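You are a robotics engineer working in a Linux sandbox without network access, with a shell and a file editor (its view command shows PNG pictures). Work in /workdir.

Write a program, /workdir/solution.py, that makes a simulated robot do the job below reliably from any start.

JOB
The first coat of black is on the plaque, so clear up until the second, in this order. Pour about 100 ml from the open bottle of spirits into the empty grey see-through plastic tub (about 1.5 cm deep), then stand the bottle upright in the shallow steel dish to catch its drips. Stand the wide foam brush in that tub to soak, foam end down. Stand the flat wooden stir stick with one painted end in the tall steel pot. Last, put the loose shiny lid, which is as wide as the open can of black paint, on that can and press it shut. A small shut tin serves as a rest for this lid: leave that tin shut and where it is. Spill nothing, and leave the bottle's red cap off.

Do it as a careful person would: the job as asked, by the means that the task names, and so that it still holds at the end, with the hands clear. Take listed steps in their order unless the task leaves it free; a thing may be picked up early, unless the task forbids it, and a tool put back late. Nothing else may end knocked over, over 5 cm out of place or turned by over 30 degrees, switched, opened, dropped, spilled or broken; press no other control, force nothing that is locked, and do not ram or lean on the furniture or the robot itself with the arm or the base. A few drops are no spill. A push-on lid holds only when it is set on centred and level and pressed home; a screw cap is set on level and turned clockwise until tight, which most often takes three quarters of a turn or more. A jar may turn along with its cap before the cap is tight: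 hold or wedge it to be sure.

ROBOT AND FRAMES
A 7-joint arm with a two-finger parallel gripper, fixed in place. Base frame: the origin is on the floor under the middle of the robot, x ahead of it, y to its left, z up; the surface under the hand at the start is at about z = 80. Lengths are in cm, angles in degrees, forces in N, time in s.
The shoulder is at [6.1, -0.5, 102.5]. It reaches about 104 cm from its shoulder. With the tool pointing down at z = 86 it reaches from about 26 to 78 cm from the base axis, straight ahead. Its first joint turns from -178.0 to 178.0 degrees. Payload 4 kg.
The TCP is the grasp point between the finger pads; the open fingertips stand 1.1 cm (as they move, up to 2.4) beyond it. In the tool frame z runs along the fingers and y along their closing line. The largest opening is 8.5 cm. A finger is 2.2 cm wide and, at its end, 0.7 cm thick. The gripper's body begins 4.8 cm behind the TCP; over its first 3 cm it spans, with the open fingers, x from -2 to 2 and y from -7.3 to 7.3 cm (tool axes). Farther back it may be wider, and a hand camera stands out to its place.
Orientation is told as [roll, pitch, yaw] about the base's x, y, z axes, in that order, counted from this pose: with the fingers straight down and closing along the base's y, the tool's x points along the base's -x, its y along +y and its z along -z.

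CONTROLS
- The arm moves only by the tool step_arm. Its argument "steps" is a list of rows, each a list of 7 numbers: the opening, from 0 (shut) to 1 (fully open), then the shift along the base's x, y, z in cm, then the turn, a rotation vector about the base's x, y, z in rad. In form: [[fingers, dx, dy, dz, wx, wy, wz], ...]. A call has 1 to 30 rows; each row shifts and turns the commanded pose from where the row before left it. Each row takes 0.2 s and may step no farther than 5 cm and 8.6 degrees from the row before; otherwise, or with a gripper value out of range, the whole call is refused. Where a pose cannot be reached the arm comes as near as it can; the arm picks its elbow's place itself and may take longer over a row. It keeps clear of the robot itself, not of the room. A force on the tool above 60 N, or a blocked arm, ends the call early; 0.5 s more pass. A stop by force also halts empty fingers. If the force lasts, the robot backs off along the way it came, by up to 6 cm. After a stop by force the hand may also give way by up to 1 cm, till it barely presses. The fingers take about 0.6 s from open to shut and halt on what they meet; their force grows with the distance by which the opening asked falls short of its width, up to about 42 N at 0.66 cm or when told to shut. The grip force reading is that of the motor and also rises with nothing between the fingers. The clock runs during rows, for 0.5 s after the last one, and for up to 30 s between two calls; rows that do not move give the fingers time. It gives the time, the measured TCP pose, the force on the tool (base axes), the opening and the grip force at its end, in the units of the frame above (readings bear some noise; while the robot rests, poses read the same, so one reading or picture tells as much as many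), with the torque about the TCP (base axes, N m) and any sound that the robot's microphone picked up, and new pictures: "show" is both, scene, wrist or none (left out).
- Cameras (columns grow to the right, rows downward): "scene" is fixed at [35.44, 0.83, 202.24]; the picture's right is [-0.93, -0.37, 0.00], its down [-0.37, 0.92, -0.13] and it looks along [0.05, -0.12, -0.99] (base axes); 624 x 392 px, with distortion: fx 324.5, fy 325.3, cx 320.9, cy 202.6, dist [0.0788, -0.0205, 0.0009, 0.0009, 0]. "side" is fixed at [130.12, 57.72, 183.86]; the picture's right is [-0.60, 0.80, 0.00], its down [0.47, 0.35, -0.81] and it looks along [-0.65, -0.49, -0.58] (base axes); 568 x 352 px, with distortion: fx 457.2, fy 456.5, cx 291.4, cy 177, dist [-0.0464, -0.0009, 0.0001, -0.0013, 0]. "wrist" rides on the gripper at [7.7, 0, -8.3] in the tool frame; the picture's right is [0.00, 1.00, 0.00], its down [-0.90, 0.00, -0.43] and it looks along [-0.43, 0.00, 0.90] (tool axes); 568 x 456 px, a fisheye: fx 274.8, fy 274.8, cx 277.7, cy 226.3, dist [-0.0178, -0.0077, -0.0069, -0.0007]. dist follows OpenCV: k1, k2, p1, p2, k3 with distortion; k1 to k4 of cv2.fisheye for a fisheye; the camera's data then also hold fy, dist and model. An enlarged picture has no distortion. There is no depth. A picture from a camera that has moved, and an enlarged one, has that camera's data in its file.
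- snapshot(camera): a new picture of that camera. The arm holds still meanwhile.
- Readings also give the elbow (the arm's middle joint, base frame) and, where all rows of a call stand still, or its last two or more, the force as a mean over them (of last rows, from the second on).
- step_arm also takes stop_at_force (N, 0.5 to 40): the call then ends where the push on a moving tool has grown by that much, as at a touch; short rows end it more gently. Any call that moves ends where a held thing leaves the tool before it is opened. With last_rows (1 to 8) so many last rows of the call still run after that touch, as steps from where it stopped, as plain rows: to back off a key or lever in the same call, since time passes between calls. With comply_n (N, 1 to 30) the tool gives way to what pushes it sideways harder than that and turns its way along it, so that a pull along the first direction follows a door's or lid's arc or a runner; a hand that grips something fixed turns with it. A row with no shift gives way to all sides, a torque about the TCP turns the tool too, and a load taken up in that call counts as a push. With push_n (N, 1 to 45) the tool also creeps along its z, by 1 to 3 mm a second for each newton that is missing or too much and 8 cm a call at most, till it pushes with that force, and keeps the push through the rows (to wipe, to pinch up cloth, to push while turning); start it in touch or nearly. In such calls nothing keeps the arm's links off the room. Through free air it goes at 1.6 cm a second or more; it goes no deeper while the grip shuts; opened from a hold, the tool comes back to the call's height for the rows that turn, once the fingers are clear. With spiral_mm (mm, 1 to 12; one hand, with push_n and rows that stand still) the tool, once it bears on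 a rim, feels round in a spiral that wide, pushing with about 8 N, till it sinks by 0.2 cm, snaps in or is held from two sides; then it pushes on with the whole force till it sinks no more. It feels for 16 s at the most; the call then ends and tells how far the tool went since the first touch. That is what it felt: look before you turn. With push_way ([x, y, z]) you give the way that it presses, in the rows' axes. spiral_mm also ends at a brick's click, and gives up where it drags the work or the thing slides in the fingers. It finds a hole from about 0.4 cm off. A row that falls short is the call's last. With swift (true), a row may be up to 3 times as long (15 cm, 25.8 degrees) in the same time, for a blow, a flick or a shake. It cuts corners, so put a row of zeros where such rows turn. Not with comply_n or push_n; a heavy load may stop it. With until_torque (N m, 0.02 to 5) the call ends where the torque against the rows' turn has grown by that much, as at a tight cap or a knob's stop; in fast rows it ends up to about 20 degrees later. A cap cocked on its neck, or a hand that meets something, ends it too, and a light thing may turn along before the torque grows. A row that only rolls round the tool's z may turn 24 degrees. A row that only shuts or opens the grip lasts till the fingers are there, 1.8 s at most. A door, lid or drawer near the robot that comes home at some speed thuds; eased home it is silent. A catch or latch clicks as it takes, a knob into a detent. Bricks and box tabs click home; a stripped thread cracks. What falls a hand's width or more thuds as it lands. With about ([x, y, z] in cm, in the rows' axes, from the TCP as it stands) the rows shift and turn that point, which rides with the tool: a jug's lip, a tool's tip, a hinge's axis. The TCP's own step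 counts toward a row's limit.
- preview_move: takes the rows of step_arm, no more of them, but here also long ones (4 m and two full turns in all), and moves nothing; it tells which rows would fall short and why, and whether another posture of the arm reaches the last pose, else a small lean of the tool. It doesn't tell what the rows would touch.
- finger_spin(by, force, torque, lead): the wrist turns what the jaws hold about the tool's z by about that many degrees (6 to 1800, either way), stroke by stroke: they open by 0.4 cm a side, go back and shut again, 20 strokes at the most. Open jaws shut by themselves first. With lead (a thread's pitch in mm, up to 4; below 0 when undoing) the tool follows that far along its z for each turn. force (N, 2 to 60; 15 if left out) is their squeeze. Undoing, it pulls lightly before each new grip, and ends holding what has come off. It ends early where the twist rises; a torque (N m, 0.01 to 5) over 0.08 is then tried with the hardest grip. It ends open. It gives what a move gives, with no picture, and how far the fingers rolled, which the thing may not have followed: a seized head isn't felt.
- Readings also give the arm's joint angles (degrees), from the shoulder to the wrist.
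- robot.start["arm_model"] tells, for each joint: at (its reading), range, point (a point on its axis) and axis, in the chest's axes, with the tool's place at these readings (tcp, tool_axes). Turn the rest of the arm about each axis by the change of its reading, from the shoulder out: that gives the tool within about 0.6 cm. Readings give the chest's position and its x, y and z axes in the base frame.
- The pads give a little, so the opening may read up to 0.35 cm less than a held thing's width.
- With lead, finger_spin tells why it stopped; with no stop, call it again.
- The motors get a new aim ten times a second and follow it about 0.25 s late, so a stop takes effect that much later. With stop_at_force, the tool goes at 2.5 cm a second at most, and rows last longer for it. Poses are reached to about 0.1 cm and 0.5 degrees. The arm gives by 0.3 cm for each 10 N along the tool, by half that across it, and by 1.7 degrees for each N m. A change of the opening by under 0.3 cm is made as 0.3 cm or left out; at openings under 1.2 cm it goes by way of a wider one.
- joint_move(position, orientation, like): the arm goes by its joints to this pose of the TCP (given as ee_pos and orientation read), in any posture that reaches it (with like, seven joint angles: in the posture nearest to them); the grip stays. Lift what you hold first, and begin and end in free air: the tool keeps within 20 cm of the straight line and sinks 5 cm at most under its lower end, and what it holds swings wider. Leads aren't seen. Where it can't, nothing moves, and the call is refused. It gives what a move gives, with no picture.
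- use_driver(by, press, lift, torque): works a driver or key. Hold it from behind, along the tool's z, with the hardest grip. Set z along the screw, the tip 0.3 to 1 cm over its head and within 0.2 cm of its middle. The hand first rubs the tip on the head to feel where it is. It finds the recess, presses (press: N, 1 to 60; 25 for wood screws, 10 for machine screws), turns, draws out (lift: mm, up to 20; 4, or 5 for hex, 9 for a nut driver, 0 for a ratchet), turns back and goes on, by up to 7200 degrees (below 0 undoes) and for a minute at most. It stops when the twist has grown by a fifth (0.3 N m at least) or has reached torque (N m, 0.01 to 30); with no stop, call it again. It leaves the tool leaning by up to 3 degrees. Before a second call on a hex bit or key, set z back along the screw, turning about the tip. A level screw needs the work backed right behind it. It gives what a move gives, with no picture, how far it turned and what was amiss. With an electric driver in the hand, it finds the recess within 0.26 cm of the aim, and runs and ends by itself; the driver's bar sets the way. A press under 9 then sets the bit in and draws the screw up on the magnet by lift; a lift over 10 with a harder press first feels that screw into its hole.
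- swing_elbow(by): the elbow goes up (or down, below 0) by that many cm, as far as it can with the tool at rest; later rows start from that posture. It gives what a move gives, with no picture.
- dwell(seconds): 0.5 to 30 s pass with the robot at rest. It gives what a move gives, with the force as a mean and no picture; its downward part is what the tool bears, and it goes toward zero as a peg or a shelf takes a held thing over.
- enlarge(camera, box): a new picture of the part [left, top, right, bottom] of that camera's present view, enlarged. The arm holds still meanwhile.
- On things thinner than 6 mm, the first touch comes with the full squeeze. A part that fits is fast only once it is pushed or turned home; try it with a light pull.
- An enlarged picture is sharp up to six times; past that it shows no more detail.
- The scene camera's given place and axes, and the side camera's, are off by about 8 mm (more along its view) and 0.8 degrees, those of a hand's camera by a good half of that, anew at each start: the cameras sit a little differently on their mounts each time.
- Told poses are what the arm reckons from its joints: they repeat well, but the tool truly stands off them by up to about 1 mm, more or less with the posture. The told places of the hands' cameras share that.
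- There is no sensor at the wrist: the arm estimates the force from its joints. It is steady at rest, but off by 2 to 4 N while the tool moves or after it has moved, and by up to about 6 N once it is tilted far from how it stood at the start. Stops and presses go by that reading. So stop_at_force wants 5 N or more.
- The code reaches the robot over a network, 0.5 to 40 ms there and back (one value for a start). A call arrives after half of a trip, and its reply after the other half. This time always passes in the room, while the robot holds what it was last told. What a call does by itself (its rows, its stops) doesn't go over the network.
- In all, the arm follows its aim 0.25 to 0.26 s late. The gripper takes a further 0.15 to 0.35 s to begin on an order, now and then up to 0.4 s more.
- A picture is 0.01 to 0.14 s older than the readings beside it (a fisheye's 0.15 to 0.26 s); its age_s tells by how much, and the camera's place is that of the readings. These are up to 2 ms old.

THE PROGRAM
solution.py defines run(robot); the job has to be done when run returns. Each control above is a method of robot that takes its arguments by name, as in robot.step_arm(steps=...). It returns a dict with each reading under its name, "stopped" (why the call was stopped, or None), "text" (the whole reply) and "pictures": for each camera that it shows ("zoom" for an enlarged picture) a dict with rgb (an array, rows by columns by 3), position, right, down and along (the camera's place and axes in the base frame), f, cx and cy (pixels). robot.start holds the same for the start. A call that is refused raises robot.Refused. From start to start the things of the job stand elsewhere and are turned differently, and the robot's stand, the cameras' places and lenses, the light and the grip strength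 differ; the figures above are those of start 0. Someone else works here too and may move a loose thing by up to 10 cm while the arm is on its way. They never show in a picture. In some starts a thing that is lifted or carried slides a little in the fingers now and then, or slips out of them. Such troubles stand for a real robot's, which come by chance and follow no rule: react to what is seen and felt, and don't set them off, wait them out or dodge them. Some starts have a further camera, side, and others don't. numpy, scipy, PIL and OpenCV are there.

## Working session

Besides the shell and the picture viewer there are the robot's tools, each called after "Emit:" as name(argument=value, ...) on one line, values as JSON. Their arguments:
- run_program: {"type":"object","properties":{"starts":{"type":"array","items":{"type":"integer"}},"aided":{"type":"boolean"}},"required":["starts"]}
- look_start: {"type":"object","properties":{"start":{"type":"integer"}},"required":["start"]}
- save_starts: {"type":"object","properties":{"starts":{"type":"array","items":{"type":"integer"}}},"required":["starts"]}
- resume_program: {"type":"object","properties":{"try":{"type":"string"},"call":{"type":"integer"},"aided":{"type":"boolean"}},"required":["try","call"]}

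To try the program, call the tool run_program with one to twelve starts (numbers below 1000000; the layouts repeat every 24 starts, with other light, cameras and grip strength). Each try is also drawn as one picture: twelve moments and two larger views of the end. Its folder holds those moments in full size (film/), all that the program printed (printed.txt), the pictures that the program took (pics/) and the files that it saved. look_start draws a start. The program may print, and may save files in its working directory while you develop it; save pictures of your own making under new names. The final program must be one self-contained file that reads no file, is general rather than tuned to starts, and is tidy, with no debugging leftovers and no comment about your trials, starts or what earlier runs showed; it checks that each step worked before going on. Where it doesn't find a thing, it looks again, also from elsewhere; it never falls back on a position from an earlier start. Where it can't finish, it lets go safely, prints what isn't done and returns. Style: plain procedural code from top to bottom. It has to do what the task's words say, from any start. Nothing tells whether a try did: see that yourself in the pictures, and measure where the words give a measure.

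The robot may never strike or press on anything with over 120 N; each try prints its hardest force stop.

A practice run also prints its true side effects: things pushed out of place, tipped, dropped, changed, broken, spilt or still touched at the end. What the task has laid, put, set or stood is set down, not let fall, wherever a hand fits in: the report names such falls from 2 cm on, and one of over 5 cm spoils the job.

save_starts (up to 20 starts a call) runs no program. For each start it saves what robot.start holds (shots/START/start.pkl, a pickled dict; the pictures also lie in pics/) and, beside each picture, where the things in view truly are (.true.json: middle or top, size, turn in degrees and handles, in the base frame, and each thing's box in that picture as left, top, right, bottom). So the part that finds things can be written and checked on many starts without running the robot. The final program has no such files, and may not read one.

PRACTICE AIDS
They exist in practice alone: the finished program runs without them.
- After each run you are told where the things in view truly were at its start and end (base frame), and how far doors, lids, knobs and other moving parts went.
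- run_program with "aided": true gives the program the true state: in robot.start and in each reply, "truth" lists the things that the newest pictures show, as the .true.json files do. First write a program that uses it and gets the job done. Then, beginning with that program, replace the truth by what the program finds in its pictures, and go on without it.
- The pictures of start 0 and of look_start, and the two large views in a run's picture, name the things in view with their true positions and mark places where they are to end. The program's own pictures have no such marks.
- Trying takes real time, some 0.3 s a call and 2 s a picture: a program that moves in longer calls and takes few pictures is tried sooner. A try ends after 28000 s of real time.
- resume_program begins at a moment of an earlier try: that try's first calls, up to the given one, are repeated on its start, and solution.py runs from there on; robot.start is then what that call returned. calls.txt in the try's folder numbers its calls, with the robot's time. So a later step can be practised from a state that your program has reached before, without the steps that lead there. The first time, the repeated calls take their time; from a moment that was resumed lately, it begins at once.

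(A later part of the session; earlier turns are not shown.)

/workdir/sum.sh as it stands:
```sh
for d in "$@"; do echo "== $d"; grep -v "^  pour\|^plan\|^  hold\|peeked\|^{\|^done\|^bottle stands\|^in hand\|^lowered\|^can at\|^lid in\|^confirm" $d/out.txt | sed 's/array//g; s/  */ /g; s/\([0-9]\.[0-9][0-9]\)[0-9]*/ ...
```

Emit:
run_program(starts=[135,136,141,142,143,144,146,147,148,149,150,151], aided=true)

```text
start 135: the program ran to its end; ended at 573 s after 411 calls; force stops 0; side effects: none; picture: runs/033_start135/film.png
truly, at the start (base frame, cm): spirits bottle middle [82.6, -8.0, 92.1], turned 179.0 degrees; rinsing tub middle [66.5, -18.8, 84.7], turned 158.0 degrees; dish top [60.7, 18.2, 80.4], turned -46.0 degrees; wide foam brush middle [44.0, -36.6, 80.8], turned 99.0 degrees; stir stick middle [48.0, -23.1, 80.2], turned -61.0 degrees; brush pot middle [5.3, -59.0, 85.2], turned -45.0 degrees; black enamel can middle [66.6, -60.2, 85.4], turned 119.0 degrees; black enamel can lid middle [30.4, -30.4, 87.9], turned -135.0 degrees; small enamel tin middle [30.4, -30.4, 83.5], turned -135.0 degrees; wide foam brush head middle [42.7, -28.4, 81.1]
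truly, at the end (base frame, cm): spirits bottle middle [60.7, 18.3, 92.5], turned -166.0 degrees; rinsing tub middle [69.4, -19.9, 84.7], turned 135.0 degrees; dish top [60.7, 18.2, 80.4], turned -46.0 degrees; wide foam brush middle [70.6, -22.1, 92.2], turned 120.0 degrees; stir stick middle [9.3, -61.8, 93.2], turned 146.0 degrees; brush pot middle [5.3, -59.0, 85.2], turned -45.0 degrees; black enamel can middle [66.7, -60.3, 85.4], turned 119.0 degrees; black enamel can lid middle [66.7, -60.3, 90.8], turned -153.0 degrees; paint can key middle [84.8, -63.7, 80.3], turned -135.0 degrees; wide foam brush head middle [69.9, -21.0, 83.9]
truly, parts that move: left table drawer slides from 0 (shut) to 320 (open) mm: 0 at the start, 0 to 0 on the way, 0 at the end; turntable tray turns from 0 (shut) to 360 (open) degrees: -0 at the start, -0 to -0 on the way, -0 at the end

start 136: the program ran to its end; ended at 430 s after 286 calls; force stops 0; side effects: none; picture: runs/033_start136/film.png
truly, at the start (base frame, cm): spirits bottle middle [72.6, -6.0, 92.1], turned 36.0 degrees; rinsing tub middle [59.8, -30.7, 84.7], turned -107.0 degrees; dish top [44.9, -9.8, 80.4], turned 63.0 degrees; wide foam brush middle [47.4, -42.4, 80.8], turned 125.0 degrees; stir stick middle [52.3, -19.8, 80.2], turned -135.0 degrees; brush pot middle [2.6, -38.4, 85.2], turned 179.0 degrees; black enamel can middle [63.9, -60.8, 85.4], turned -27.0 degrees; steel parts dish middle [44.9, -9.8, 82.0], turned 63.0 degrees; black enamel can lid middle [30.4, -30.4, 87.9], turned -135.0 degrees; small enamel tin middle [30.4, -30.4, 83.5], turned -135.0 degrees; wide foam brush head middle [42.7, -35.5, 81.1]
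truly, at the end (base frame, cm): spirits bottle middle [44.9, -9.9, 92.5], turned 1.0 degrees; rinsing tub middle [59.8, -30.7, 84.7], turned -107.0 degrees; dish top [44.9, -9.8, 80.4], turned 63.0 degrees; wide foam brush middle [59.9, -33.2, 92.2], turned 89.0 degrees; stir stick middle [5.8, -42.0, 93.1], turned 131.0 degrees; brush pot middle [2.6, -38.4, 85.2], turned 179.0 degrees; black enamel can middle [64.1, -61.0, 85.4], turned -27.0 degrees; black enamel can lid middle [64.1, -61.0, 90.8], turned -159.0 degrees; paint can key middle [84.8, -63.7, 80.3], turned -135.0 degrees; wide foam brush head middle [59.9, -31.9, 84.0]; half-painted plaque middle [33.8, -84.6, 82.8], turned -113.0 degrees; scrap pine board middle [35.3, -84.8, 80.9], turned -113.0 degrees
truly, parts that move: desk fan vanes turns from 0 (shut) to 180 (open) degrees: 0 at the start, 0 to 0 on the way, 0 at the end; turntable tray turns from 0 (shut) to 360 (open) degrees: -0 at the start, -0 to -0 on the way, -0 at the end

start 141: the program ran to its end; ended at 405 s after 275 calls; force stops 0; side effects: none; picture: runs/033_start141/film.png
truly, at the start (base frame, cm): spirits bottle middle [65.1, 36.6, 92.1], turned 43.0 degrees; rinsing tub middle [61.1, 16.7, 84.7], turned 79.0 degrees; dish top [38.6, 38.2, 80.4], turned -133.0 degrees; wide foam brush middle [59.3, -6.9, 80.8], turned 60.0 degrees; stir stick middle [51.0, 18.0, 80.2], turned -90.0 degrees; brush pot middle [37.8, -45.9, 85.2], turned 32.0 degrees; black enamel can middle [81.7, 11.6, 85.4], turned 47.0 degrees; black enamel can lid middle [43.0, -5.0, 87.9], turned -90.0 degrees; small enamel tin middle [43.0, -5.0, 83.5], turned -90.0 degrees; wide foam brush head middle [63.4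, 0.3, 81.1]
truly, at the end (base frame, cm): spirits bottle middle [38.6, 38.2, 92.5], turned 151.0 degrees; rinsing tub middle [61.1, 16.7, 84.7], turned 79.0 degrees; dish top [38.6, 38.2, 80.4], turned -133.0 degrees; wide foam brush middle [65.4, 17.1, 90.1], turned -171.0 degrees; stir stick middle [42.4, -44.6, 93.2], turned -165.0 degrees; brush pot middle [37.8, -45.9, 85.2], turned 32.0 degrees; black enamel can middle [81.8, 11.6, 85.4], turned 47.0 degrees; black enamel can lid middle [81.8, 11.6, 90.8], turned -85.0 degrees; wide foam brush head middle [60.6, 16.4, 83.3]; paint can key middle [105.0, 9.8, 80.3], turned -90.0 degrees; dust rag middle [85.2, 43.3, 80.3], its own corners [[70.9, 56.0, 80.3], [72.3, 30.0, 80.4], [98.6, 31.2, 80.3], [97.1, 57.1, 80.4]], 100% lying open
truly, parts that move: left table drawer slides from 0 (shut) to 320 (open) mm: 0 at the start, 0 to 0 on the way, 0 at the end; turntable tray turns from 0 (shut) to 360 (open) degrees: -0 at the start, -0 to -0 on the way, -0 at the end

start 142: the program ran to its end; ended at 398 s after 255 calls; force stops 0; side effects: none; picture: runs/033_start142/film.png
truly, at the start (base frame, cm): spirits bottle middle [75.0, -7.9, 92.1], turned 49.0 degrees; rinsing tub middle [60.5, -24.0, 84.7], turned -9.0 degrees; dish top [62.2, 16.0, 80.4], turned -18.0 degrees; wide foam brush middle [51.5, -44.7, 80.8], turned -79.0 degrees; stir stick middle [56.3, -15.0, 80.2], turned 48.0 degrees; brush pot middle [0.7, -41.6, 85.2], turned -115.0 degrees; black enamel can middle [69.9, -53.2, 85.4], turned -99.0 degrees
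truly, at the end (base frame, cm): spirits bottle middle [62.3, 16.1, 92.5], turned 57.0 degrees; rinsing tub middle [60.5, -24.0, 84.7], turned -9.0 degrees; dish top [62.2, 16.0, 80.4], turned -18.0 degrees; wide foam brush middle [62.3, -22.1, 92.3], turned -133.0 degrees; stir stick middle [4.8, -44.3, 93.1], turned 147.0 degrees; brush pot middle [0.7, -41.6, 85.2], turned -115.0 degrees; black enamel can middle [69.9, -53.2, 85.4], turned -99.0 degrees; black enamel can lid middle [69.9, -53.2, 90.8], turned -68.0 degrees; paint can key middle [81.2, -60.2, 80.3], turned -135.0 degrees; wide foam brush head middle [61.5, -23.0, 84.0]; desk fan vanes middle [112.5, -50.6, 106.5], turned to 0.0 degrees (shut 0.0, open 180.0); dust rag middle [90.9, -22.5, 80.3], its own corners [[89.7, -3.4, 80.3], [72.4, -22.8, 80.4], [91.8, -40.6, 80.3], [109.1, -21.2, 80.4]], 100% lying open
truly, parts that move: turntable tray turns from 0 (shut) to 360 (open) degrees: -0 at the start, -0 to -0 on the way, -0 at the end; desk fan vanes turns from 0 (shut) to 180 (open) degrees: 0 at the start, 0 to 0 on the way, 0 at the end; desk fan speed dial turns from 0 (shut) to 120 (open) degrees: 0 at the start, 0 to 0 on the way, 0 at the end

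start 143: the program ran to its end; ended at 449 s after 308 calls; force stops 0; side effects: none; picture: runs/033_start143/film.png
truly, at the start (base frame, cm): spirits bottle middle [69.4, -16.0, 92.1], turned -23.0 degrees; rinsing tub middle [49.8, -34.9, 84.7], turned 124.0 degrees; dish top [58.3, 8.0, 80.4], turned 126.0 degrees; wide foam brush middle [31.9, -47.7, 80.8], turned 17.0 degrees; stir stick middle [44.7, -26.2, 80.2], turned 36.0 degrees; brush pot middle [9.3, -52.1, 85.2], turned 118.0 degrees; black enamel can middle [60.3, -47.0, 85.4], turned 120.0 degrees; black enamel can lid middle [19.8, -33.9, 87.9], turned -135.0 degrees; small enamel tin middle [19.8, -33.9, 83.5], turned -135.0 degrees; wide foam brush head middle [39.9, -45.2, 81.1]
truly, at the end (base frame, cm): spirits bottle middle [58.3, 8.2, 92.5], turned -15.0 degrees; rinsing tub middle [49.7, -34.7, 84.7], turned 126.0 degrees; wide foam brush middle [48.5, -38.8, 89.9], turned 73.0 degrees; stir stick middle [5.0, -54.4, 93.2], turned 28.0 degrees; brush pot middle [9.3, -52.1, 85.2], turned 118.0 degrees; black enamel can middle [60.4, -47.0, 85.4], turned 120.0 degrees; black enamel can lid middle [60.4, -47.0, 90.8], turned -84.0 degrees; wide foam brush head middle [50.0, -33.9, 83.3]; paint can key middle [74.1, -67.3, 80.3], turned -135.0 degrees; dust rag middle [83.8, -29.5, 80.3], its own corners [[82.7, -10.5, 80.3], [65.3, -29.9, 80.4], [84.7, -47.6, 80.3], [102.0, -28.3, 80.4]], 100% lying open
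truly, parts that move: desk fan vanes turns from 0 (shut) to 180 (open) degrees: 0 at the start, 0 to 0 on the way, 0 at the end; turntable tray turns from 0 (shut) to 360 (open) degrees: -0 at the start, -0 to -0 on the way, -0 at the end; desk fan speed dial turns from 0 (shut) to 120 (open) degrees: 0 at the start, 0 to 0 on the way, 0 at the end

start 144: the program ran to its end; ended at 390 s after 249 calls; force stops 0; side effects: none; picture: runs/033_start144/film.png
truly, at the start (base frame, cm): spirits bottle middle [59.1, 28.1, 92.1], turned -37.0 degrees; rinsing tub middle [55.2, 4.0, 84.7], turned 128.0 degrees; dish top [30.5, 14.7, 80.4], turned -19.0 degrees; wide foam brush middle [61.3, -28.2, 80.8], turned -114.0 degrees; stir stick middle [46.0, -2.0, 80.2], turned -90.0 degrees; brush pot middle [27.5, -49.2, 85.2], turned -129.0 degrees; black enamel can middle [80.4, -13.8, 85.4], turned -111.0 degrees; steel parts dish middle [30.5, 14.7, 82.0], turned -19.0 degrees; lid middle [50.0, 30.0, 81.1], turned -90.0 degrees
truly, at the end (base frame, cm): spirits bottle middle [30.4, 14.6, 92.5], turned -64.0 degrees; rinsing tub middle [55.2, 4.0, 84.7], turned 128.0 degrees; dish top [30.5, 14.7, 80.4], turned -19.0 degrees; wide foam brush middle [55.9, 6.8, 92.1], turned -105.0 degrees; stir stick middle [32.3, -49.0, 93.1], turned -178.0 degrees; brush pot middle [27.5, -49.2, 85.2], turned -129.0 degrees; black enamel can middle [80.4, -13.8, 85.4], turned -110.0 degrees; black enamel can lid middle [80.4, -13.8, 90.8], turned -104.0 degrees; paint can key middle [100.0, -10.2, 80.3], turned -90.0 degrees; wide foam brush head middle [55.5, 5.2, 84.0]; dust rag middle [80.2, 23.4, 80.3], its own corners [[65.9, 36.0, 80.3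], [67.3, 10.0, 80.4], [93.6, 11.2, 80.3], [92.1, 37.1, 80.4]], 100% lying open
truly, parts that move: desk fan vanes turns from 0 (shut) to 180 (open) degrees: 0 at the start, 0 to 0 on the way, 0 at the end; turntable tray turns from 0 (shut) to 360 (open) degrees: -0 at the start, -0 to -0 on the way, -0 at the end

start 146: the program ran to its end; ended at 415 s after 282 calls; force stops 0; side effects: none; picture: runs/033_start146/film.png
truly, at the start (base frame, cm): spirits bottle middle [60.4, 52.6, 92.1], turned 118.0 degrees; rinsing tub middle [64.1, 17.1, 84.7], turned -16.0 degrees; dish top [33.5, 36.2, 80.4], turned -177.0 degrees; wide foam brush middle [53.0, -0.4, 80.8], turned 57.0 degrees; stir stick middle [48.0, 28.6, 80.2], turned 79.0 degrees; brush pot middle [31.8, -12.4, 85.2], turned -108.0 degrees; black enamel can middle [85.1, 6.7, 85.4], turned -48.0 degrees; black enamel can lid middle [38.0, 5.0, 87.9], turned -90.0 degrees; small enamel tin middle [38.0, 5.0, 83.5], turned -90.0 degrees; wide foam brush head middle [57.6, 6.5, 81.1]
truly, at the end (base frame, cm): spirits bottle middle [33.6, 36.1, 92.5], turned -158.0 degrees; rinsing tub middle [64.1, 17.1, 84.7], turned -16.0 degrees; wide foam brush middle [61.6, 20.4, 91.1], turned -53.0 degrees; stir stick middle [31.3, -17.2, 93.2], turned 85.0 degrees; brush pot middle [31.8, -12.4, 85.2], turned -108.0 degrees; black enamel can middle [85.5, 6.7, 85.4], turned -48.0 degrees; black enamel can lid middle [85.5, 6.7, 90.8], turned -39.0 degrees; wide foam brush head middle [63.9, 17.4, 83.6]; paint can key middle [100.0, 19.8, 80.3], turned -90.0 degrees; half-painted plaque middle [78.7, -31.0, 82.8], turned -68.0 degrees; scrap pine board middle [79.9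, -30.1, 80.9], turned -68.0 degrees
truly, parts that move: turntable tray turns from 0 (shut) to 360 (open) degrees: -0 at the start, -0 to -0 on the way, -0 at the end

start 147: the program ran to its end; ended at 507 s after 319 calls; force stops 0; side effects: none; picture: runs/033_start147/film.png
truly, at the start (base frame, cm): spirits bottle middle [67.9, -15.7, 92.1], turned -141.0 degrees; rinsing tub middle [61.2, -27.3, 84.7], turned 145.0 degrees; dish top [49.8, 3.4, 80.4], turned -31.0 degrees; wide foam brush middle [42.7, -41.5, 80.8], turned 4.0 degrees; stir stick middle [52.3, -19.8, 80.2], turned -135.0 degrees; brush pot middle [7.8, -33.9, 85.2], turned -28.0 degrees; black enamel can middle [63.3, -55.6, 85.4], turned -50.0 degrees; steel parts dish middle [49.8, 3.4, 82.0], turned -31.0 degrees; lid middle [77.8, 0.0, 81.1], turned -135.0 degrees; black enamel can lid middle [30.4, -30.4, 87.9], turned -135.0 degrees
truly, at the end (base frame, cm): spirits bottle middle [49.9, 3.3, 92.5], turned -130.0 degrees; rinsing tub middle [61.2, -27.3, 84.7], turned 145.0 degrees; dish top [49.8, 3.4, 80.4], turned -31.0 degrees; wide foam brush middle [61.5, -31.6, 90.0], turned 92.0 degrees; stir stick middle [12.0, -36.3, 93.1], turned 151.0 degrees; brush pot middle [7.8, -33.9, 85.2], turned -28.0 degrees; black enamel can middle [63.4, -55.8, 85.4], turned -50.0 degrees; black enamel can lid middle [63.4, -55.8, 90.8], turned -82.0 degrees; paint can key middle [84.8, -63.7, 80.3], turned -135.0 degrees; wide foam brush head middle [61.3, -26.6, 83.3]
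truly, parts that move: left table drawer slides from 0 (shut) to 320 (open) mm: 0 at the start, 0 to 0 on the way, 0 at the end; middle table drawer slides from 0 (shut) to 320 (open) mm: 0 at the start, 0 to 0 on the way, 0 at the end; turntable tray turns from 0 (shut) to 360 (open) degrees: -0 at the start, -0 to -0 on the way, -0 at the end

start 148: the program ran to its end; ended at 517 s after 345 calls; force stops 0; side effects: none; picture: runs/033_start148/film.png
truly, at the start (base frame, cm): spirits bottle middle [77.7, -8.4, 92.1], turned 46.0 degrees; rinsing tub middle [60.3, -27.4, 84.7], turned 48.0 degrees; dish top [52.5, 12.8, 80.4], turned 60.0 degrees; wide foam brush middle [42.3, -36.1, 80.8], turned 22.0 degrees; stir stick middle [53.7, -10.6, 80.2], turned -136.0 degrees; brush pot middle [1.3, -39.6, 85.2], turned -170.0 degrees; black enamel can middle [58.7, -48.1, 85.4], turned -13.0 degrees; black enamel can lid middle [26.9, -26.9, 87.9], turned -135.0 degrees; small enamel tin middle [26.9, -26.9, 83.5], turned -135.0 degrees; wide foam brush head middle [50.1, -33.0, 81.1]
truly, at the end (base frame, cm): spirits bottle middle [52.7, 12.9, 92.5], turned 48.0 degrees; rinsing tub middle [60.3, -27.4, 84.8], turned 48.0 degrees; dish top [52.5, 12.8, 80.4], turned 60.0 degrees; wide foam brush middle [60.3, -29.5, 91.9], turned 94.0 degrees; stir stick middle [5.7, -41.7, 93.2], turned 154.0 degrees; brush pot middle [1.3, -39.6, 85.2], turned -169.0 degrees; black enamel can middle [58.8, -48.2, 85.4], turned -13.0 degrees; black enamel can lid middle [58.8, -48.2, 90.8], turned -165.0 degrees; wide foam brush head middle [60.3, -28.7, 83.6]; paint can key middle [81.2, -60.2, 80.3], turned -135.0 degrees; lid middle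 [26.9, -26.9, 87.3], turned -135.0 degrees; small enamel tin middle [26.9, -26.9, 83.5], turned -135.0 degrees
truly, parts that move: turntable tray turns from 0 (shut) to 360 (open) degrees: -0 at the start, -0 to -0 on the way, -0 at the end

start 149: the program ran to its end; ended at 407 s after 282 calls; force stops 0; side effects: none; picture: runs/033_start149/film.png
truly, at the start (base frame, cm): spirits bottle middle [60.5, -26.8, 92.1], turned 147.0 degrees; rinsing tub middle [50.1, -35.1, 84.7], turned -95.0 degrees; dish top [53.0, 14.2, 80.4], turned -121.0 degrees; wide foam brush middle [25.0, -44.6, 80.8], turned -166.0 degrees; stir stick middle [45.3, -19.8, 80.2], turned -135.0 degrees; brush pot middle [4.6, -49.1, 85.2], turned -72.0 degrees; black enamel can middle [57.4, -63.3, 85.4], turned 53.0 degrees; black enamel can lid middle [23.3, -30.4, 87.9], turned -135.0 degrees; small enamel tin middle [23.3, -30.4, 83.5], turned -135.0 degrees; wide foam brush head middle [16.9, -46.6, 81.1]
truly, at the end (base frame, cm): spirits bottle middle [53.1, 14.3, 92.5], turned -156.0 degrees; rinsing tub middle [50.1, -35.1, 84.7], turned -95.0 degrees; dish top [53.0, 14.2, 80.4], turned -121.0 degrees; wide foam brush middle [53.7, -32.7, 89.9], turned -147.0 degrees; stir stick middle [8.7, -51.7, 93.2], turned 147.0 degrees; brush pot middle [4.6, -49.1, 85.2], turned -72.0 degrees; black enamel can middle [57.5, -63.4, 85.4], turned 53.0 degrees; black enamel can lid middle [57.5, -63.4, 90.8], turned -163.0 degrees; paint can key middle [77.7, -63.7, 80.3], turned -135.0 degrees; wide foam brush head middle [49.4, -35.5, 83.3]; half-painted plaque middle [26.7, -84.6, 82.8], turned -113.0 degrees; scrap pine board middle [28.2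, -84.8, 80.9], turned -113.0 degrees
truly, parts that move: desk fan speed dial turns from 0 (shut) to 120 (open) degrees: 0 at the start, 0 to 0 on the way, 0 at the end; turntable tray turns from 0 (shut) to 360 (open) degrees: -0 at the start, -0 to -0 on the way, -0 at the end; left table drawer slides from 0 (shut) to 320 (open) mm: 0 at the start, 0 to 0 on the way, 0 at the end; desk fan vanes turns from 0 (shut) to 180 (open) degrees: 0 at the start, 0 to 0 on the way, 0 at the end

start 150: the program ran to its end; ended at 619 s after 453 calls; force stops 0; side effects: none; picture: runs/033_start150/film.png
truly, at the start (base frame, cm): spirits bottle middle [57.6, -25.4, 92.1], turned 134.0 degrees; rinsing tub middle [46.9, -31.3, 84.7], turned -20.0 degrees; dish top [57.6, 2.8, 80.4], turned 49.0 degrees; wide foam brush middle [23.0, -53.4, 80.8], turned 29.0 degrees; stir stick middle [33.1, -32.0, 80.2], turned 140.0 degrees; brush pot middle [5.2, -43.4, 85.2], turned 22.0 degrees; black enamel can middle [59.7, -63.6, 85.4], turned -64.0 degrees; steel parts dish middle [57.6, 2.8, 82.0], turned 49.0 degrees; lid middle [67.2, -3.5, 81.1], turned -135.0 degrees
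truly, at the end (base frame, cm): spirits bottle middle [57.5, 2.8, 92.5], turned -176.0 degrees; rinsing tub middle [46.9, -31.3, 84.7], turned -20.0 degrees; dish top [57.6, 2.8, 80.4], turned 49.0 degrees; wide foam brush middle [37.8, -38.1, 81.1], turned 132.0 degrees; stir stick middle [33.3, -32.1, 80.2], turned 140.0 degrees; brush pot middle [5.2, -43.4, 85.2], turned 22.0 degrees; black enamel can middle [59.7, -63.6, 85.4], turned -64.0 degrees; black enamel can lid middle [19.8, -33.9, 87.9], turned -135.0 degrees; small enamel tin middle [19.8, -33.9, 83.5], turned -135.0 degrees
truly, parts that move: desk fan vanes turns from 0 (shut) to 180 (open) degrees: 0 at the start, 0 to 0 on the way, 0 at the end; turntable tray turns from 0 (shut) to 360 (open) degrees: -0 at the start, -0 to -0 on the way, -0 at the end

start 151: the program ran to its end; ended at 415 s after 274 calls; force stops 0; side effects: none; picture: runs/033_start151/film.png
truly, at the start (base frame, cm): spirits bottle middle [64.8, -13.0, 92.1], turned 39.0 degrees; rinsing tub middle [56.9, -26.6, 84.7], turned -76.0 degrees; dish top [47.7, 6.4, 80.4], turned 97.0 degrees; wide foam brush middle [20.7, -53.0, 80.8], turned -168.0 degrees; stir stick middle [41.2, -25.7, 80.2], turned -134.0 degrees; brush pot middle [4.7, -31.5, 85.2], turned -72.0 degrees; black enamel can middle [49.4, -53.8, 85.4], turned -121.0 degrees; black enamel can lid middle [23.3, -30.4, 87.9], turned -135.0 degrees; small enamel tin middle [23.3, -30.4, 83.5], turned -135.0 degrees; wide foam brush head middle [12.5, -54.6, 81.1]
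truly, at the end (base frame, cm): spirits bottle middle [47.8, 6.5, 92.5], turned 45.0 degrees; rinsing tub middle [56.9, -26.6, 84.7], turned -76.0 degrees; dish top [47.7, 6.4, 80.4], turned 97.0 degrees; wide foam brush middle [59.4, -25.2, 92.1], turned -150.0 degrees; stir stick middle [0.4, -33.8, 93.1], turned 27.0 degrees; brush pot middle [4.7, -31.5, 85.2], turned -72.0 degrees; black enamel can middle [49.5, -53.8, 85.4], turned -122.0 degrees; black enamel can lid middle [49.5, -53.8, 90.8], turned -72.0 degrees; wide foam brush head middle [57.9, -26.0, 84.0]; paint can key middle [77.7, -63.7, 80.3], turned -135.0 degrees; small enamel tin middle [23.3, -30.4, 83.5], turned -135.0 degrees; half-painted plaque middle [26.7, -84.6, 82.8], turned -113.0 degrees
truly, parts that move: left table drawer slides from 0 (shut) to 320 (open) mm: 0 at the start, 0 to 0 on the way, 0 at the end; turntable tray turns from 0 (shut) to 360 (open) degrees: 0 at the start, 0 to 0 on the way, 0 at the end; middle table drawer slides from 0 (shut) to 320 (open) mm: 0 at the start, 0 to 0 on the way, 0 at the end
```

```bash
cd /workdir; sh sum.sh runs/033*; grep -h "^confirm" runs/033*/out.txt | sed 's/array//; s/np.float64//' | sort -k2,2 -s | awk '{k=$2; $1="";$2=""; a[k]=a[k] $0} END{for(k in a) print k, a[k]}' | sed 's/  */ /g'
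```

```text
== runs/033_start135
cameras ['scene', 'wrist', 'side']|poured 99 fill 300 line 1.57|poured 97 fill 284 line 1.75|brush 0.53 (3)|brush 0.52 (6)|brush 0.51 (13)|stand the brush in the tub: the brush does not stand in the tub.|brush 0.5 (3)|brush 0.51 (6)|brush 0.51 (13)|brush 0.69 (3)|stick 0.76 (3)|press -0.01 19 snap |All done.|
== runs/033_start136
cameras ['scene', 'wrist', 'side']|NO SIDE|poured 98 fill 338 line 1.97|brush 0.6 (2)|stick 0.19 (2)|stick 0.31 (4)|stick 0.39 (10)|press 0.08 19 snap |All done.|
== runs/033_start141
cameras ['scene', 'wrist', 'side']|poured 98 fill 324 line 1.80|brush 0.72 (3)|stick 0.66 (3)|press 0.04 19 snap |All done.|
== runs/033_start142
cameras ['scene', 'wrist', 'side']|NO SIDE|poured 96 fill 240 line 1.79|brush 0.94 (2)|stick 0.69 (2)|press 0.09 19 snap |All done.|
== runs/033_start143
cameras ['scene', 'wrist', 'side']|poured 97 fill 279 line 2.01|brush 0.75 (3)|stick 0.79 (3)|stick 0.04 (6)|stick 0.77 (13)|press 0.02 19 snap |All done.|
== runs/033_start144
cameras ['scene', 'wrist', 'side']|NO SIDE|poured 99 fill 334 line 1.91|brush 0.96 (2)|stick 0.75 (2)|press 0.04 19 snap |All done.|
== runs/033_start146
cameras ['scene', 'wrist', 'side']|poured 99 fill 312 line 2.24|brush 0.61 (3)|stick 0.86 (3)|press 0.07 19 snap |All done.|
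== runs/033_start147
cameras ['scene', 'wrist', 'side']|NO SIDE|pour the spirits into the tub: the bottle slid in the fingers as it was lifted.|poured 97 fill 315 line 1.75|brush 0.79 (2)|stand the stick in the pot: the fingers missed the stick.|stick 0.81 (2)|press 0.07 19 snap |All done.|
== runs/033_start148
cameras ['scene', 'wrist', 'side']|poured 97 fill 255 line 1.79|stand the brush in the tub: a move ended early (stopped in row 8: the held thing left the tool|brush 0.29 (3)|brush 0.82 (6)|brush 0.62 (3)|stand the stick in the pot: a move ended early (stopped in row 4: the held thing left the tool|stick 0.74 (3)|stick 0.77 (3)|press 0.05 19 snap |All done.|
== runs/033_start149
cameras ['scene', 'wrist', 'side']|poured 97 fill 294 line 1.91|brush 0.79 (3)|stick 0.56 (3)|press 0.12 19 snap |All done.|
== runs/033_start150
cameras ['scene', 'wrist', 'side']|NO SIDE|poured 98 fill 301 line 1.90|stand the brush in the tub: a move ended early (stopped in row 20: the held thing left the tool|brush 0.62 (2)|brush 0.57 (4)|brush 0.08 (10)|stand the brush in the tub: the arm refuses a change of posture.|brush 0.0 (2)|brush 0.28 (4)|brush 0.53 (10)|stand the brush in the tub: no clear way to take the brush.|brush 0.54 (2)|brush 0.6 (4)|brush 0.5 (10)|stand the brush in the tub: no clear way to take the brush.|brush 0.56 (2)|brush 0.59 (4)|brush 0.5 (10)|stand the brush in the tub: no clear way to take the brush.|brush 0.56 (2)|brush 0.61 (4)|brush 0.5 (10)|stand the brush in the tub: no clear way to take the brush.|brush 0.58 (2)|brush 0.57 (4)|brush 0.49 (10)|stand the brush in the tub: no clear way to take the brush.|brush 0.56 (2)|brush 0.59 (4)|brush 0.49 (10)|stand the brush in the tub: no clear way to take the brush.|Not done: stand the brush in the tub; stand the stick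 in the pot; shut the can.|
== runs/033_start151
cameras ['scene', 'wrist', 'side']|NO SIDE|poured 97 fill 274 line 1.87|brush 0.87 (2)|stick 0.83 (2)|press 0.05 19 snap |All done.|
can (1.3, 2, ([-0.07, -0.03])) (1.3, 2, ([ 0.07, -0.01])) (1.3, 2, ([-0. , -0.03])) (1.2, 1, ([ 0.08, -0.12])) (1.3, 2, ([0.05, 0.04])) (1.4, 1, ([-0.05, -0.08])) (1.3, 2, ([-0.06, -0.13])) (1.2, 1, ([-0.01, 0.05])) (1.4, 2, ([0.05, 0.03])) (1.4, 3, ([ 0.02, -0.06])) (1.3, 2, ([ 0.02, -0.01]))
tub (1.3, 2, ([ 0.09, -0. ])) (1.3, 2, ([0.07, 0.05])) (1.5, 1, ([-0., 0.])) (1.5, 2, ([ 0. , -0.16])) (1.4, 1, ([-0.01, 0.01])) (1.5, 1, ([-0.04, -0.03])) (1.6, 1, ([-0.05, 0.03])) (1.5, 2, ([ 0.08, -0.12])) (1.5, 1, ([-0.16, -0.05])) (1.3, 2, ([-0.01, -0.01])) (1.5, 2, ([ 0.01, -0.01])) (1.5, 1, ([0.01, 0.02])) (1.5, 1, ([-0.04, -0.01]))
dish (1.4, 2, ([-0.02, 0.01])) (1.8, 1, ([-0.05, -0. ])) (1.1, 1, ([-0.07, 0.02])) (1.9, 1, ([-0.03, 0.02])) (1.6, 2, ([0.03, 0.02])) (1.9, 1, ([-0.02, -0.04])) (1.5, 1, ([ 0.03, -0.06])) (1.6, 1, ([-0.03, -0.03])) (1.6, 2, ([-0.01, -0.1 ])) (1.6, 2, ([-0.02, -0.01])) (1.5, 1, ([ 0.02, -0.01])) (2.0, 1, ([ 0.01, -0.16]))
bottle (1.5, 3, ([-0.08, 0.03])) (1.5, 3, ([-0.07, 0.01])) (1.4, 2, ([ 0.12, -0.04])) (1.5, 2, ([ 0.06, -0.04])) (1.9, 2, ([-0.2 , -0.04])) (1.7, 2, ([-0.16, 0.04])) (1.8, 2, ([ 0.04, -0.03])) (1.7, 2, ([0.02, 0.04])) (1.5, 2, ([-0.14, -0. ])) (1.8, 3, ([ 0.04, -0.04])) (1.7, 2, ([ 0.04, -0.05])) (1.7, 2, ([-0. , -0.05])) (1.7, 3, ([-0.1 , 0.04])) (1.6, 3, ([-0.11, 0.04])) (1.4, 2, ([-0.02, -0. ])) (1.1, 2, ([-0.19, -0.19])) (2.0, 1, ([-0.09, -0.13])) (1.3, 2, ([-0.05, 0. ])) (1.5, 3, ([-0.03, 0.07])) (1.4, 3, ([-0.02, 0.08])) (1.6, 3, ([-0.12, -0.05])) (1.6, 3, ([-0.09, -0.03])) (1.6, 2, ([-0.11, -0.09])) (1.5, 2, ([-0.13, -0.08])) (1.5, 2, ([0.01, 0.05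])) (1.5, 2, ([ 0.03, -0.17]))
```

```bash
cd /workdir; d=runs/033_start135; grep -v "^  pour\|^confirm" $d/out.txt | sed 's/array//g' | sed -n '/stand the bottle in the dish [0-9]*\.[0-9]$/,/done stand the brush/p' | cut -c1-220; awk '/stand_long \(.brush/{f=1} f{print; n++} n>34{exit}' $d/spy.txt | cut -c1-135 | tail -22;  ls $d/pics | grep png | awk -F_ '$1>215 && $1<330' | tr '\n' ' ' | sed 's/.png//g; s/_wrist/w/g; s/_scene/c/g; s/_side/s/g'
```

```text
done stand the bottle in the dish 232.6
plan take the brush 8.3 idx 5 11.2s
in hand brush 1 0.23 True [-3.96  0.02  1.43] [-1.   -0.   -0.03] [-3.35 -0.24  1.74] [-1.   -0.03  0.04] [([-2.59, -0.08,  5.73]), ([-7.15, -0.1 , 12.73])]
plan stand the brush 5.3 idx 74 1.0s
plan stand the brush 1.6 idx 72 0.6s
in hand brush 3 0.1 False [-3.96  0.02  1.43] [-1.   -0.   -0.03] [-3.59  0.17  1.52] [-1.   -0.06 -0.04] [([-2.53, -0.04,  5.84]), ([-7.17, -0.12, 12.81])]
lowered brush 0.34
plan rise 0.2 idx 2 0.0s
rests brush 0.53 [ 72.15 -14.6   89.05] [ 0.34  0.58 -0.73] [ 69.33 -19.88] 3
plan look from nearby 2.8 idx 102 0.1s
peeked [ 70.26 -18.38  90.  ]
rests brush 0.52 [ 72.13 -14.63  89.06] [ 0.34  0.58 -0.74] [ 69.33 -19.88] 6
rests brush 0.51 [ 72.38 -14.02  88.42] [ 0.33  0.6  -0.72] [ 69.33 -19.88] 13
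Trying to stand the brush in the tub: the brush does not stand in the tub.
rests brush 0.5 [ 71.94 -14.83  89.32] [ 0.32  0.6  -0.73] [ 69.33 -19.88] 3
plan look from nearby 2.8 idx 10 0.1s
peeked [ 72.38 -14.02  90.  ]
rests brush 0.51 [ 71.95 -14.73  89.21] [ 0.33  0.59 -0.74] [ 69.33 -19.88] 6
rests brush 0.51 [ 72.36 -14.01  88.45] [ 0.32  0.62 -0.72] [ 69.33 -19.88] 13
plan take the brush 12.7 idx 2 6.0s
in hand brush 1 0.86 False [ 1.07 -0.02  4.5 ] [ 0.41 -0.    0.91] [1.   0.02 4.  ] [0.44 0.   0.9 ] [([ 0.86, -0.11,  4.07]), ([ 3.94, -0.16, 11.8 ])]
plan stand the brush 8.1 idx 374 0.4s
in hand brush 3 0.84 False [ 1.07 -0.02  4.5 ] [ 0.41 -0.    0.91] [0.89 0.03 4.72] [ 0.4  -0.    0.92] [([0.84, 0.1 , 4.04]), ([ 3.92,  0.08, 11.81])]
lowered brush 0.5
plan rise 1.6 idx 0 0.0s
rests brush 0.69 [ 70.35 -21.95  92.46] [-0.12  0.21 -0.97] [ 69.38 -20.02] 3
done stand the brush in the tub 438.8
196 step_arm t=272.4 p=[44.6, -40.52, 83.65] o=[0.0, -0.1, 98.9] F=[-2.7, 1.2, 1.8] gap=4.03 g=0.1 q=[-46, 45, 2, 78, -1, 56, -34]  
197 step_arm t=274.8 p=[44.63, -40.49, 82.21] o=[0.0, 0.0, 98.9] F=[-2.4, 0.4, 6.1] gap=4.03 g=0.7 q=[-46, 46, 2, 80, -2, 54, -34]  
198 step_arm t=275.7 p=[44.63, -40.49, 82.21] o=[0.0, 0.0, 98.9] F=[-1.7, -0.5, 3.1] gap=4.03 g=0.4 q=[-46, 46, 2, 79, -2, 54, -34]  
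# grip ('brush',)
199 step_arm t=277.8 p=[44.68, -40.58, 82.38] o=[0.0, 0.2, 98.9] F=[-1.53, -1.49, 5.89] gap=1.07 g=40.8 q=[-45, 46, 2, 79, -1, 54, -34]
200 step_arm t=279.9 p=[44.64, -40.57, 96.33] o=[0.2, 0.0, 98.8] F=[-1.2, 0.2, -1.2] gap=1.07 g=41.0 q=[-45, 38, 3, 68, -2, 74, -34]  
# bring ('tub',)
# plan 
202 step_arm t=288.0 p=[73.81, -6.17, 99.2] o=[0.0, 17.8, -119.8] F=[-0.1, -1.6, -2.4] gap=1.07 g=40.7 q=[-23, 56, -38, 36, 15, 85, 62]
203 step_arm t=290.9 p=[66.9, -18.05, 108.44] o=[1.5, 82.8, -118.4] F=[-0.8, -0.6, 0.7] gap=1.07 g=41.0 q=[-67, 74, -72, 56, -18, 73, 9
204 dwell t=291.9 p=[66.81, -18.11, 108.43] o=[1.5, 82.6, -118.5] F=[-1.22, -0.49, 0.8] gap=1.07 g=40.4 q=[-67, 74, -72, 56, -18, 74, 9
# plan 
208 step_arm t=294.7 p=[69.8, -19.23, 108.47] o=[1.5, 82.6, -118.5] F=[-0.6, -0.8, -0.3] gap=1.07 g=41.2 q=[-61, 75, -71, 46, -17, 78, 
209 dwell t=295.7 p=[69.79, -19.25, 108.46] o=[1.3, 82.6, -118.7] F=[-0.37, -0.92, -0.2] gap=1.07 g=40.3 q=[-61, 76, -71, 46, -17, 78, 
215 step_arm t=298.6 p=[69.83, -19.11, 108.36] o=[1.4, 82.6, -118.6] F=[-1.3, -1.6, 0.4] gap=1.07 g=40.5 q=[-61, 76, -71, 46, -17, 78, 
216 step_arm t=304.1 p=[69.78, -19.15, 96.4] o=[1.0, 82.7, -119.0] F=[-1.4, -0.8, 1.6] gap=1.07 g=40.5 q=[-62, 85, -68, 49, -15, 75, 10
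217 step_arm t=305.9 p=[69.78, -19.15, 96.38] o=[1.1, 82.6, -118.9] F=[-1.45, -0.81, 1.78] gap=4.96 g=0.0 q=[-62, 85, -68, 49, -15, 75,
218 step_arm t=307.4 p=[66.34, -25.07, 97.29] o=[1.0, 82.6, -119.1] F=[-1.8, -0.3, 0.3] gap=4.96 g=0.1 q=[-65, 85, -67, 42, -14, 85, 10
# plan 
219 step_arm t=309.5 p=[66.37, -25.1, 111.3] o=[1.0, 82.5, -119.0] F=[-1.9, -1.6, -0.7] gap=4.96 g=0.0 q=[-63, 74, -69, 36, -18, 90, 89
220 dwell t=310.5 p=[66.36, -25.12, 111.25] o=[1.0, 82.6, -119.0] F=[-1.85, -1.39, -0.34] gap=4.96 g=0.2 q=[-63, 75, -69, 36, -18, 90, 
# peek 
216w 217c 218s 224w 229w 230c 231s 234w 235c 236s 237_zoom 238_zoom 245w 246c 247s 248w 252w 253c 254s 258w 261w 264w 268w 271w 273c 274s 277w 278c 279s 280w 284w 285c 286s 290w 293w 296w 300w 303w 305c 306s 308w 309c 310s 315w 316c 317s 320w 321c 322s 328w 
```

```bash
cd /workdir; d=runs/033_start150; grep -v "^  pour\|^confirm" $d/out.txt | sed 's/array//g' | sed -n '/stand the bottle in the dish [0-9]*\.[0-9]$/,$p' | head -26 | cut -c1-200; grep -n "REFUSED\|stopped" $d/spy.txt | cut -c1-330 | tail -9;  ls $d/pics | grep png | awk -F_ '$1>150 && $1<290' | tr '\n' ' ' | sed 's/.png//g; s/_wrist/w/g; s/_scene/c/g; s/_side/s/g'; ls $d/*.pkl | tr '\n' ' ' | sed 's/runs.033_start150.//g'
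```

```text
done stand the bottle in the dish 187.9
plan take the brush 10.8 idx 5 11.0s
in hand brush 1 0.73 False [-3.98 -0.04  2.16] [-1.   -0.   -0.03] [-4.03  0.05  2.13] [-1.    0.   -0.03] [([-4.02,  0.03,  2.1 ]), ([-12.39,   0.06,   1.79])]
plan stand the brush 5.9 idx 18 0.7s
Trying to stand the brush in the tub: a move ended early (stopped in row 20: the held thing left the tool; the commanded pose is now the measured one).
rests brush 0.62 [ 46.41 -42.3   92.93] [-0.05 -0.04 -1.  ] [ 46.76 -31.3 ] 2
plan look from nearby 2.8 idx 50 0.1s
peeked [ 40.1 -37.3  90. ]
rests brush 0.57 [ 23.04 -57.47 104.1 ] [0.73 0.13 0.67] [ 46.76 -31.3 ] 4
rests brush 0.08 [ 20.36 -57.96 101.41] [-0.64 -0.18 -0.74] [ 46.76 -31.3 ] 10
plan look from nearby 2.6 idx 8 0.1s
peeked [ 23.04 -57.47 104.1 ]
Trying to stand the brush in the tub: the arm refuses a change of posture.
rests brush 0.0 None None [ 46.76 -31.29] 2
plan look from nearby 2.9 idx 8 0.1s
peeked [ 23.04 -57.47  90.  ]
rests brush 0.28 [ 23.4  -60.97  99.  ] [0.75 0.02 0.66] [ 46.76 -31.29] 4
rests brush 0.53 [ 37.69 -38.17  81.41] [-0.67  0.74  0.08] [ 46.76 -31.29] 10
Trying to stand the brush in the tub: no clear way to take the brush.
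rests brush 0.54 [ 12.22 -62.51  88.12] [-0.13 -0.39 -0.91] [ 46.76 -31.28] 2
plan look from nearby 2.8 idx 90 0.1s
peeked [ 37.68 -38.18  90.  ]
rests brush 0.6 [ 12.52 -62.8   87.64] [-0.14 -0.4  -0.91] [ 46.76 -31.28] 4
rests brush 0.5 [ 37.7  -38.16  81.43] [-0.66  0.74  0.1 ] [ 46.76 -31.28] 10
Trying to stand the brush in the tub: no clear way to take the brush.
rests brush 0.56 [ 12.42 -62.77  87.74] [-0.12 -0.4  -0.91] [ 46.77 -31.29] 2
191:REFUSED joint_move {'position': [20.376347456143137, 39.95243572151058, 128.19624497815244], 'like': [70.0, -3.5689291818248807, 0.0, 73.99359520913774, 0.003184519984377146, 79.57953437806032, 0.0029927494376886243], 'orientation': [0.006575568548340328, 29.999999482929812, -109.98683330885044]} it found no way there; nothi
192:REFUSED joint_move {'position': [20.376347456143137, 39.95243572151058, 128.19624497815244], 'like': [70.0, -3.5689291818248807, 0.0, 73.99359520913774, 0.003184519984377146, 79.57953437806032, 0.0029927494376886243], 'orientation': [0.006575568548340328, 29.999999482929812, -109.98683330885044]} it found no way there; nothi
193:REFUSED joint_move {'position': [20.376347456143137, 39.95243572151058, 128.19624497815244], 'like': [70.0, -3.5689291818248807, 0.0, 73.99359520913774, 0.003184519984377146, 79.57953437806032, 0.0029927494376886243], 'orientation': [0.006575568548340328, 29.999999482929812, -109.98683330885044]} it found no way there; nothi
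195:REFUSED joint_move {'position': [20.376347456143137, 39.95243572151058, 128.19624497815244], 'like': [70.0, -3.5689291818248807, 0.0, 73.99359520913774, 0.003184519984377146, 79.57953437806032, 0.0029927494376886243], 'orientation': [0.006575568548340328, 29.999999482929812, -109.98683330885044]} it found no way there; nothi
196:REFUSED joint_move {'position': [20.376347456143137, 39.95243572151058, 128.19624497815244], 'like': [70.0, -3.5689291818248807, 0.0, 73.99359520913774, 0.003184519984377146, 79.57953437806032, 0.0029927494376886243], 'orientation': [0.006575568548340328, 29.999999482929812, -109.98683330885044]} it found no way there; nothi
197:REFUSED joint_move {'position': [20.376347456143137, 39.95243572151058, 128.19624497815244], 'like': [70.0, -3.5689291818248807, 0.0, 73.99359520913774, 0.003184519984377146, 79.57953437806032, 0.0029927494376886243], 'orientation': [0.006575568548340328, 29.999999482929812, -109.98683330885044]} it found no way there; nothi
198:REFUSED joint_move {'position': [20.376347456143137, 39.95243572151058, 128.19624497815244], 'like': [70.0, -3.5689291818248807, 0.0, 73.99359520913774, 0.003184519984377146, 79.57953437806032, 0.0029927494376886243], 'orientation': [0.006575568548340328, 29.999999482929812, -109.98683330885044]} it found no way there; nothi
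199:REFUSED joint_move {'position': [20.376347456143137, 39.95243572151058, 128.19624497815244], 'like': [70.0, -3.5689291818248807, 0.0, 73.99359520913774, 0.003184519984377146, 79.57953437806032, 0.0029927494376886243], 'orientation': [0.006575568548340328, 29.999999482929812, -109.98683330885044]} it found no way there; nothi
200:REFUSED joint_move {'position': [20.376347456143137, 39.95243572151058, 128.19624497815244], 'like': [70.0, -3.5689291818248807, 0.0, 73.99359520913774, 0.003184519984377146, 79.57953437806032, 0.0029927494376886243], 'orientation': [0.006575568548340328, 29.999999482929812, -109.98683330885044]} it found no way there; nothi
154w 155c 157w 158c 168w 169c 172w 173c 179w 184w 185c 186w 190w 191c 195w 198w 202w 205w 209w 211c 213w 214c 215w 218w 219c 223w 226w 230w 233w 237w 239c 242w 245w 248w 251w 255w 272w 273c 274w 278w 279c 283w 286w 289w holds.pkl state_118.pkl state_135.pkl state_159.pkl state_19.pkl state_232.pkl state_267.pkl state_302.pkl state_337.pkl state_372.pkl state_407.pkl state_441.pkl 
```

View /workdir/runs/033_start150/film.png

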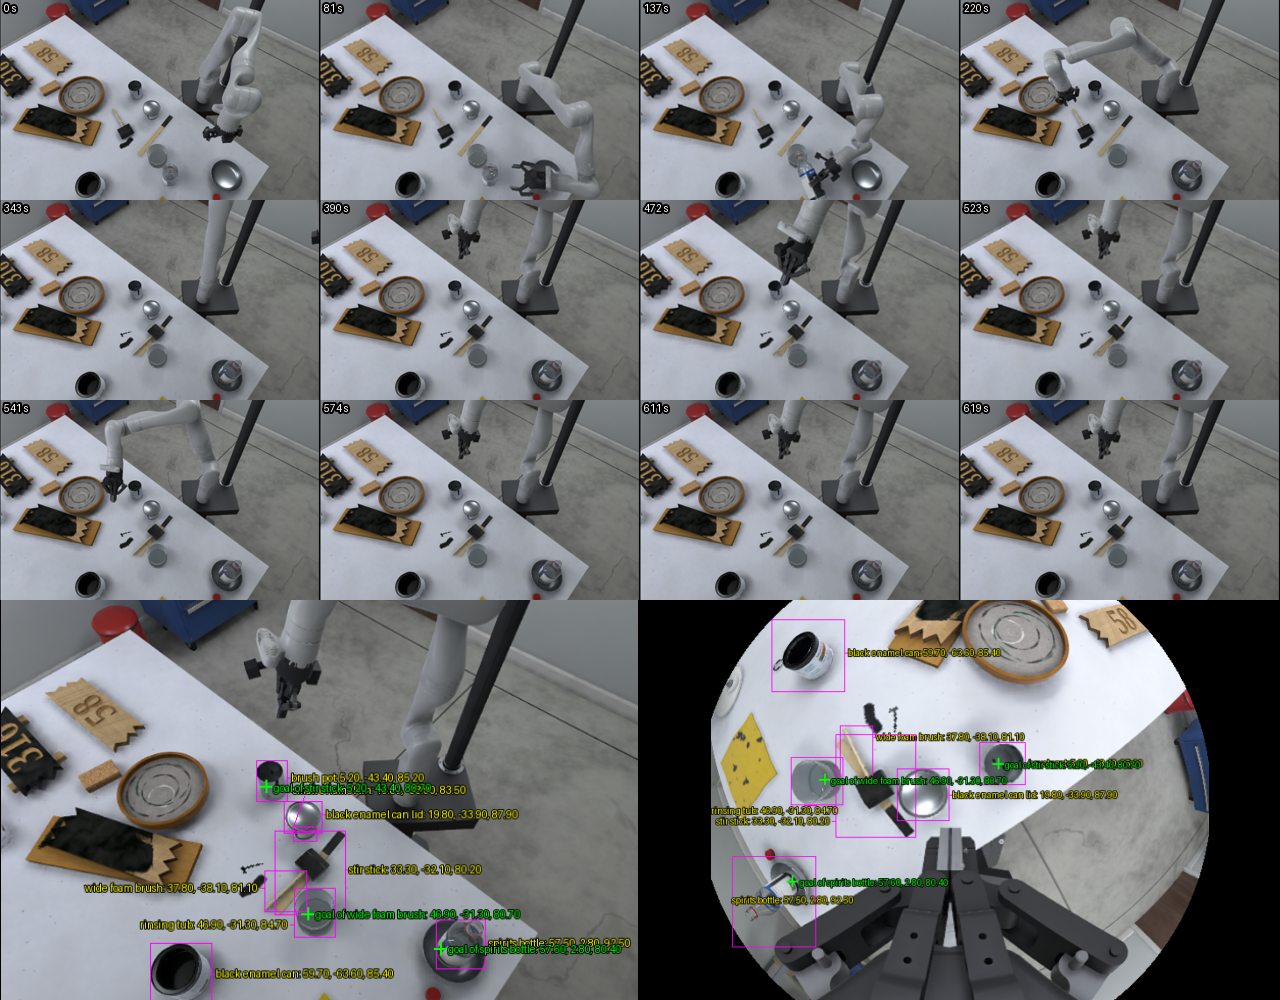

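```bash
cd /workdir; d=runs/033_start136; grep "^rests\|peeked" $d/out.txt | tail -5; ls $d/pics | grep png | awk -F_ '$1>225' | tr '\n' ' ' | sed 's/.png//g; s/_wrist/w/g; s/_scene/c/g; s/_side/s/g'; ls $d/*.pkl | tr '\n' ' ' | sed 's/runs.033_start136.//g'; echo; d=runs/033_start143; grep "^rests\|peeked" $d/out.txt | tail -5; ls $d/pics | grep png | awk -F_ '$1>225' | tr '\n' ' ' | sed 's/.png//g; s/_wrist/w/g; s/_scene/c/g; s/_side/s/g'; ls $d/*.pkl | tr '\n' ' ' | sed 's/runs.033_start143.//g'
```

```text
peeked [ 52.25 -19.87  80.35]
rests stick 0.19 [ 21.99 -53.33  98.55] [ 0.75 -0.49 -0.45] [  2.65 -38.47] 2
peeked [  5.42 -41.22  90.  ]
rests stick 0.31 [  5.76 -41.95  93.06] [-0.34  0.44 -0.83] [  2.65 -38.47] 4
rests stick 0.39 [  5.72 -42.03  93.09] [-0.35  0.43 -0.83] [  2.65 -38.47] 10
226w 227c 228_zoom 235w 236c 237w 243w 244c 248w 251w 254w 258w 261w 263c 265w 266c 272w 273c 276w 277c 286w 287c 288_zoom 291w 292c 306w 307c holds.pkl state_113.pkl state_130.pkl state_175.pkl state_18.pkl state_238.pkl state_274.pkl 
rests brush 0.75 [ 48.5  -38.81  90.14] [ 0.2   0.59 -0.78] [ 49.64 -35.01] 3
rests stick 0.79 [ -4.11 -59.34  95.69] [-0.48 -0.27 -0.83] [  9.18 -52.08] 3
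peeked [  5.83 -54.    90.  ]
rests stick 0.04 [ 14.95 -48.71  95.05] [-0.62 -0.36 -0.7 ] [  9.18 -52.08] 6
rests stick 0.77 [  4.96 -54.34  93.24] [ 0.48  0.26 -0.84] [  9.18 -52.08] 13
226s 229w 230c 231s 237w 241w 242c 243s 244_zoom 245_zoom 252w 253c 254s 255w 259w 260c 261s 265w 268w 271w 275w 279w 281c 282s 284w 285c 286s 292w 293c 294s 297w 298c 299s 307w 308c 309s 310_zoom 311_zoom 314w 315c 316s 329w 330c 331s holds.pkl state_130.pkl state_150.pkl state_190.pkl state_20.pkl state_255.pkl state_296.pkl 
```

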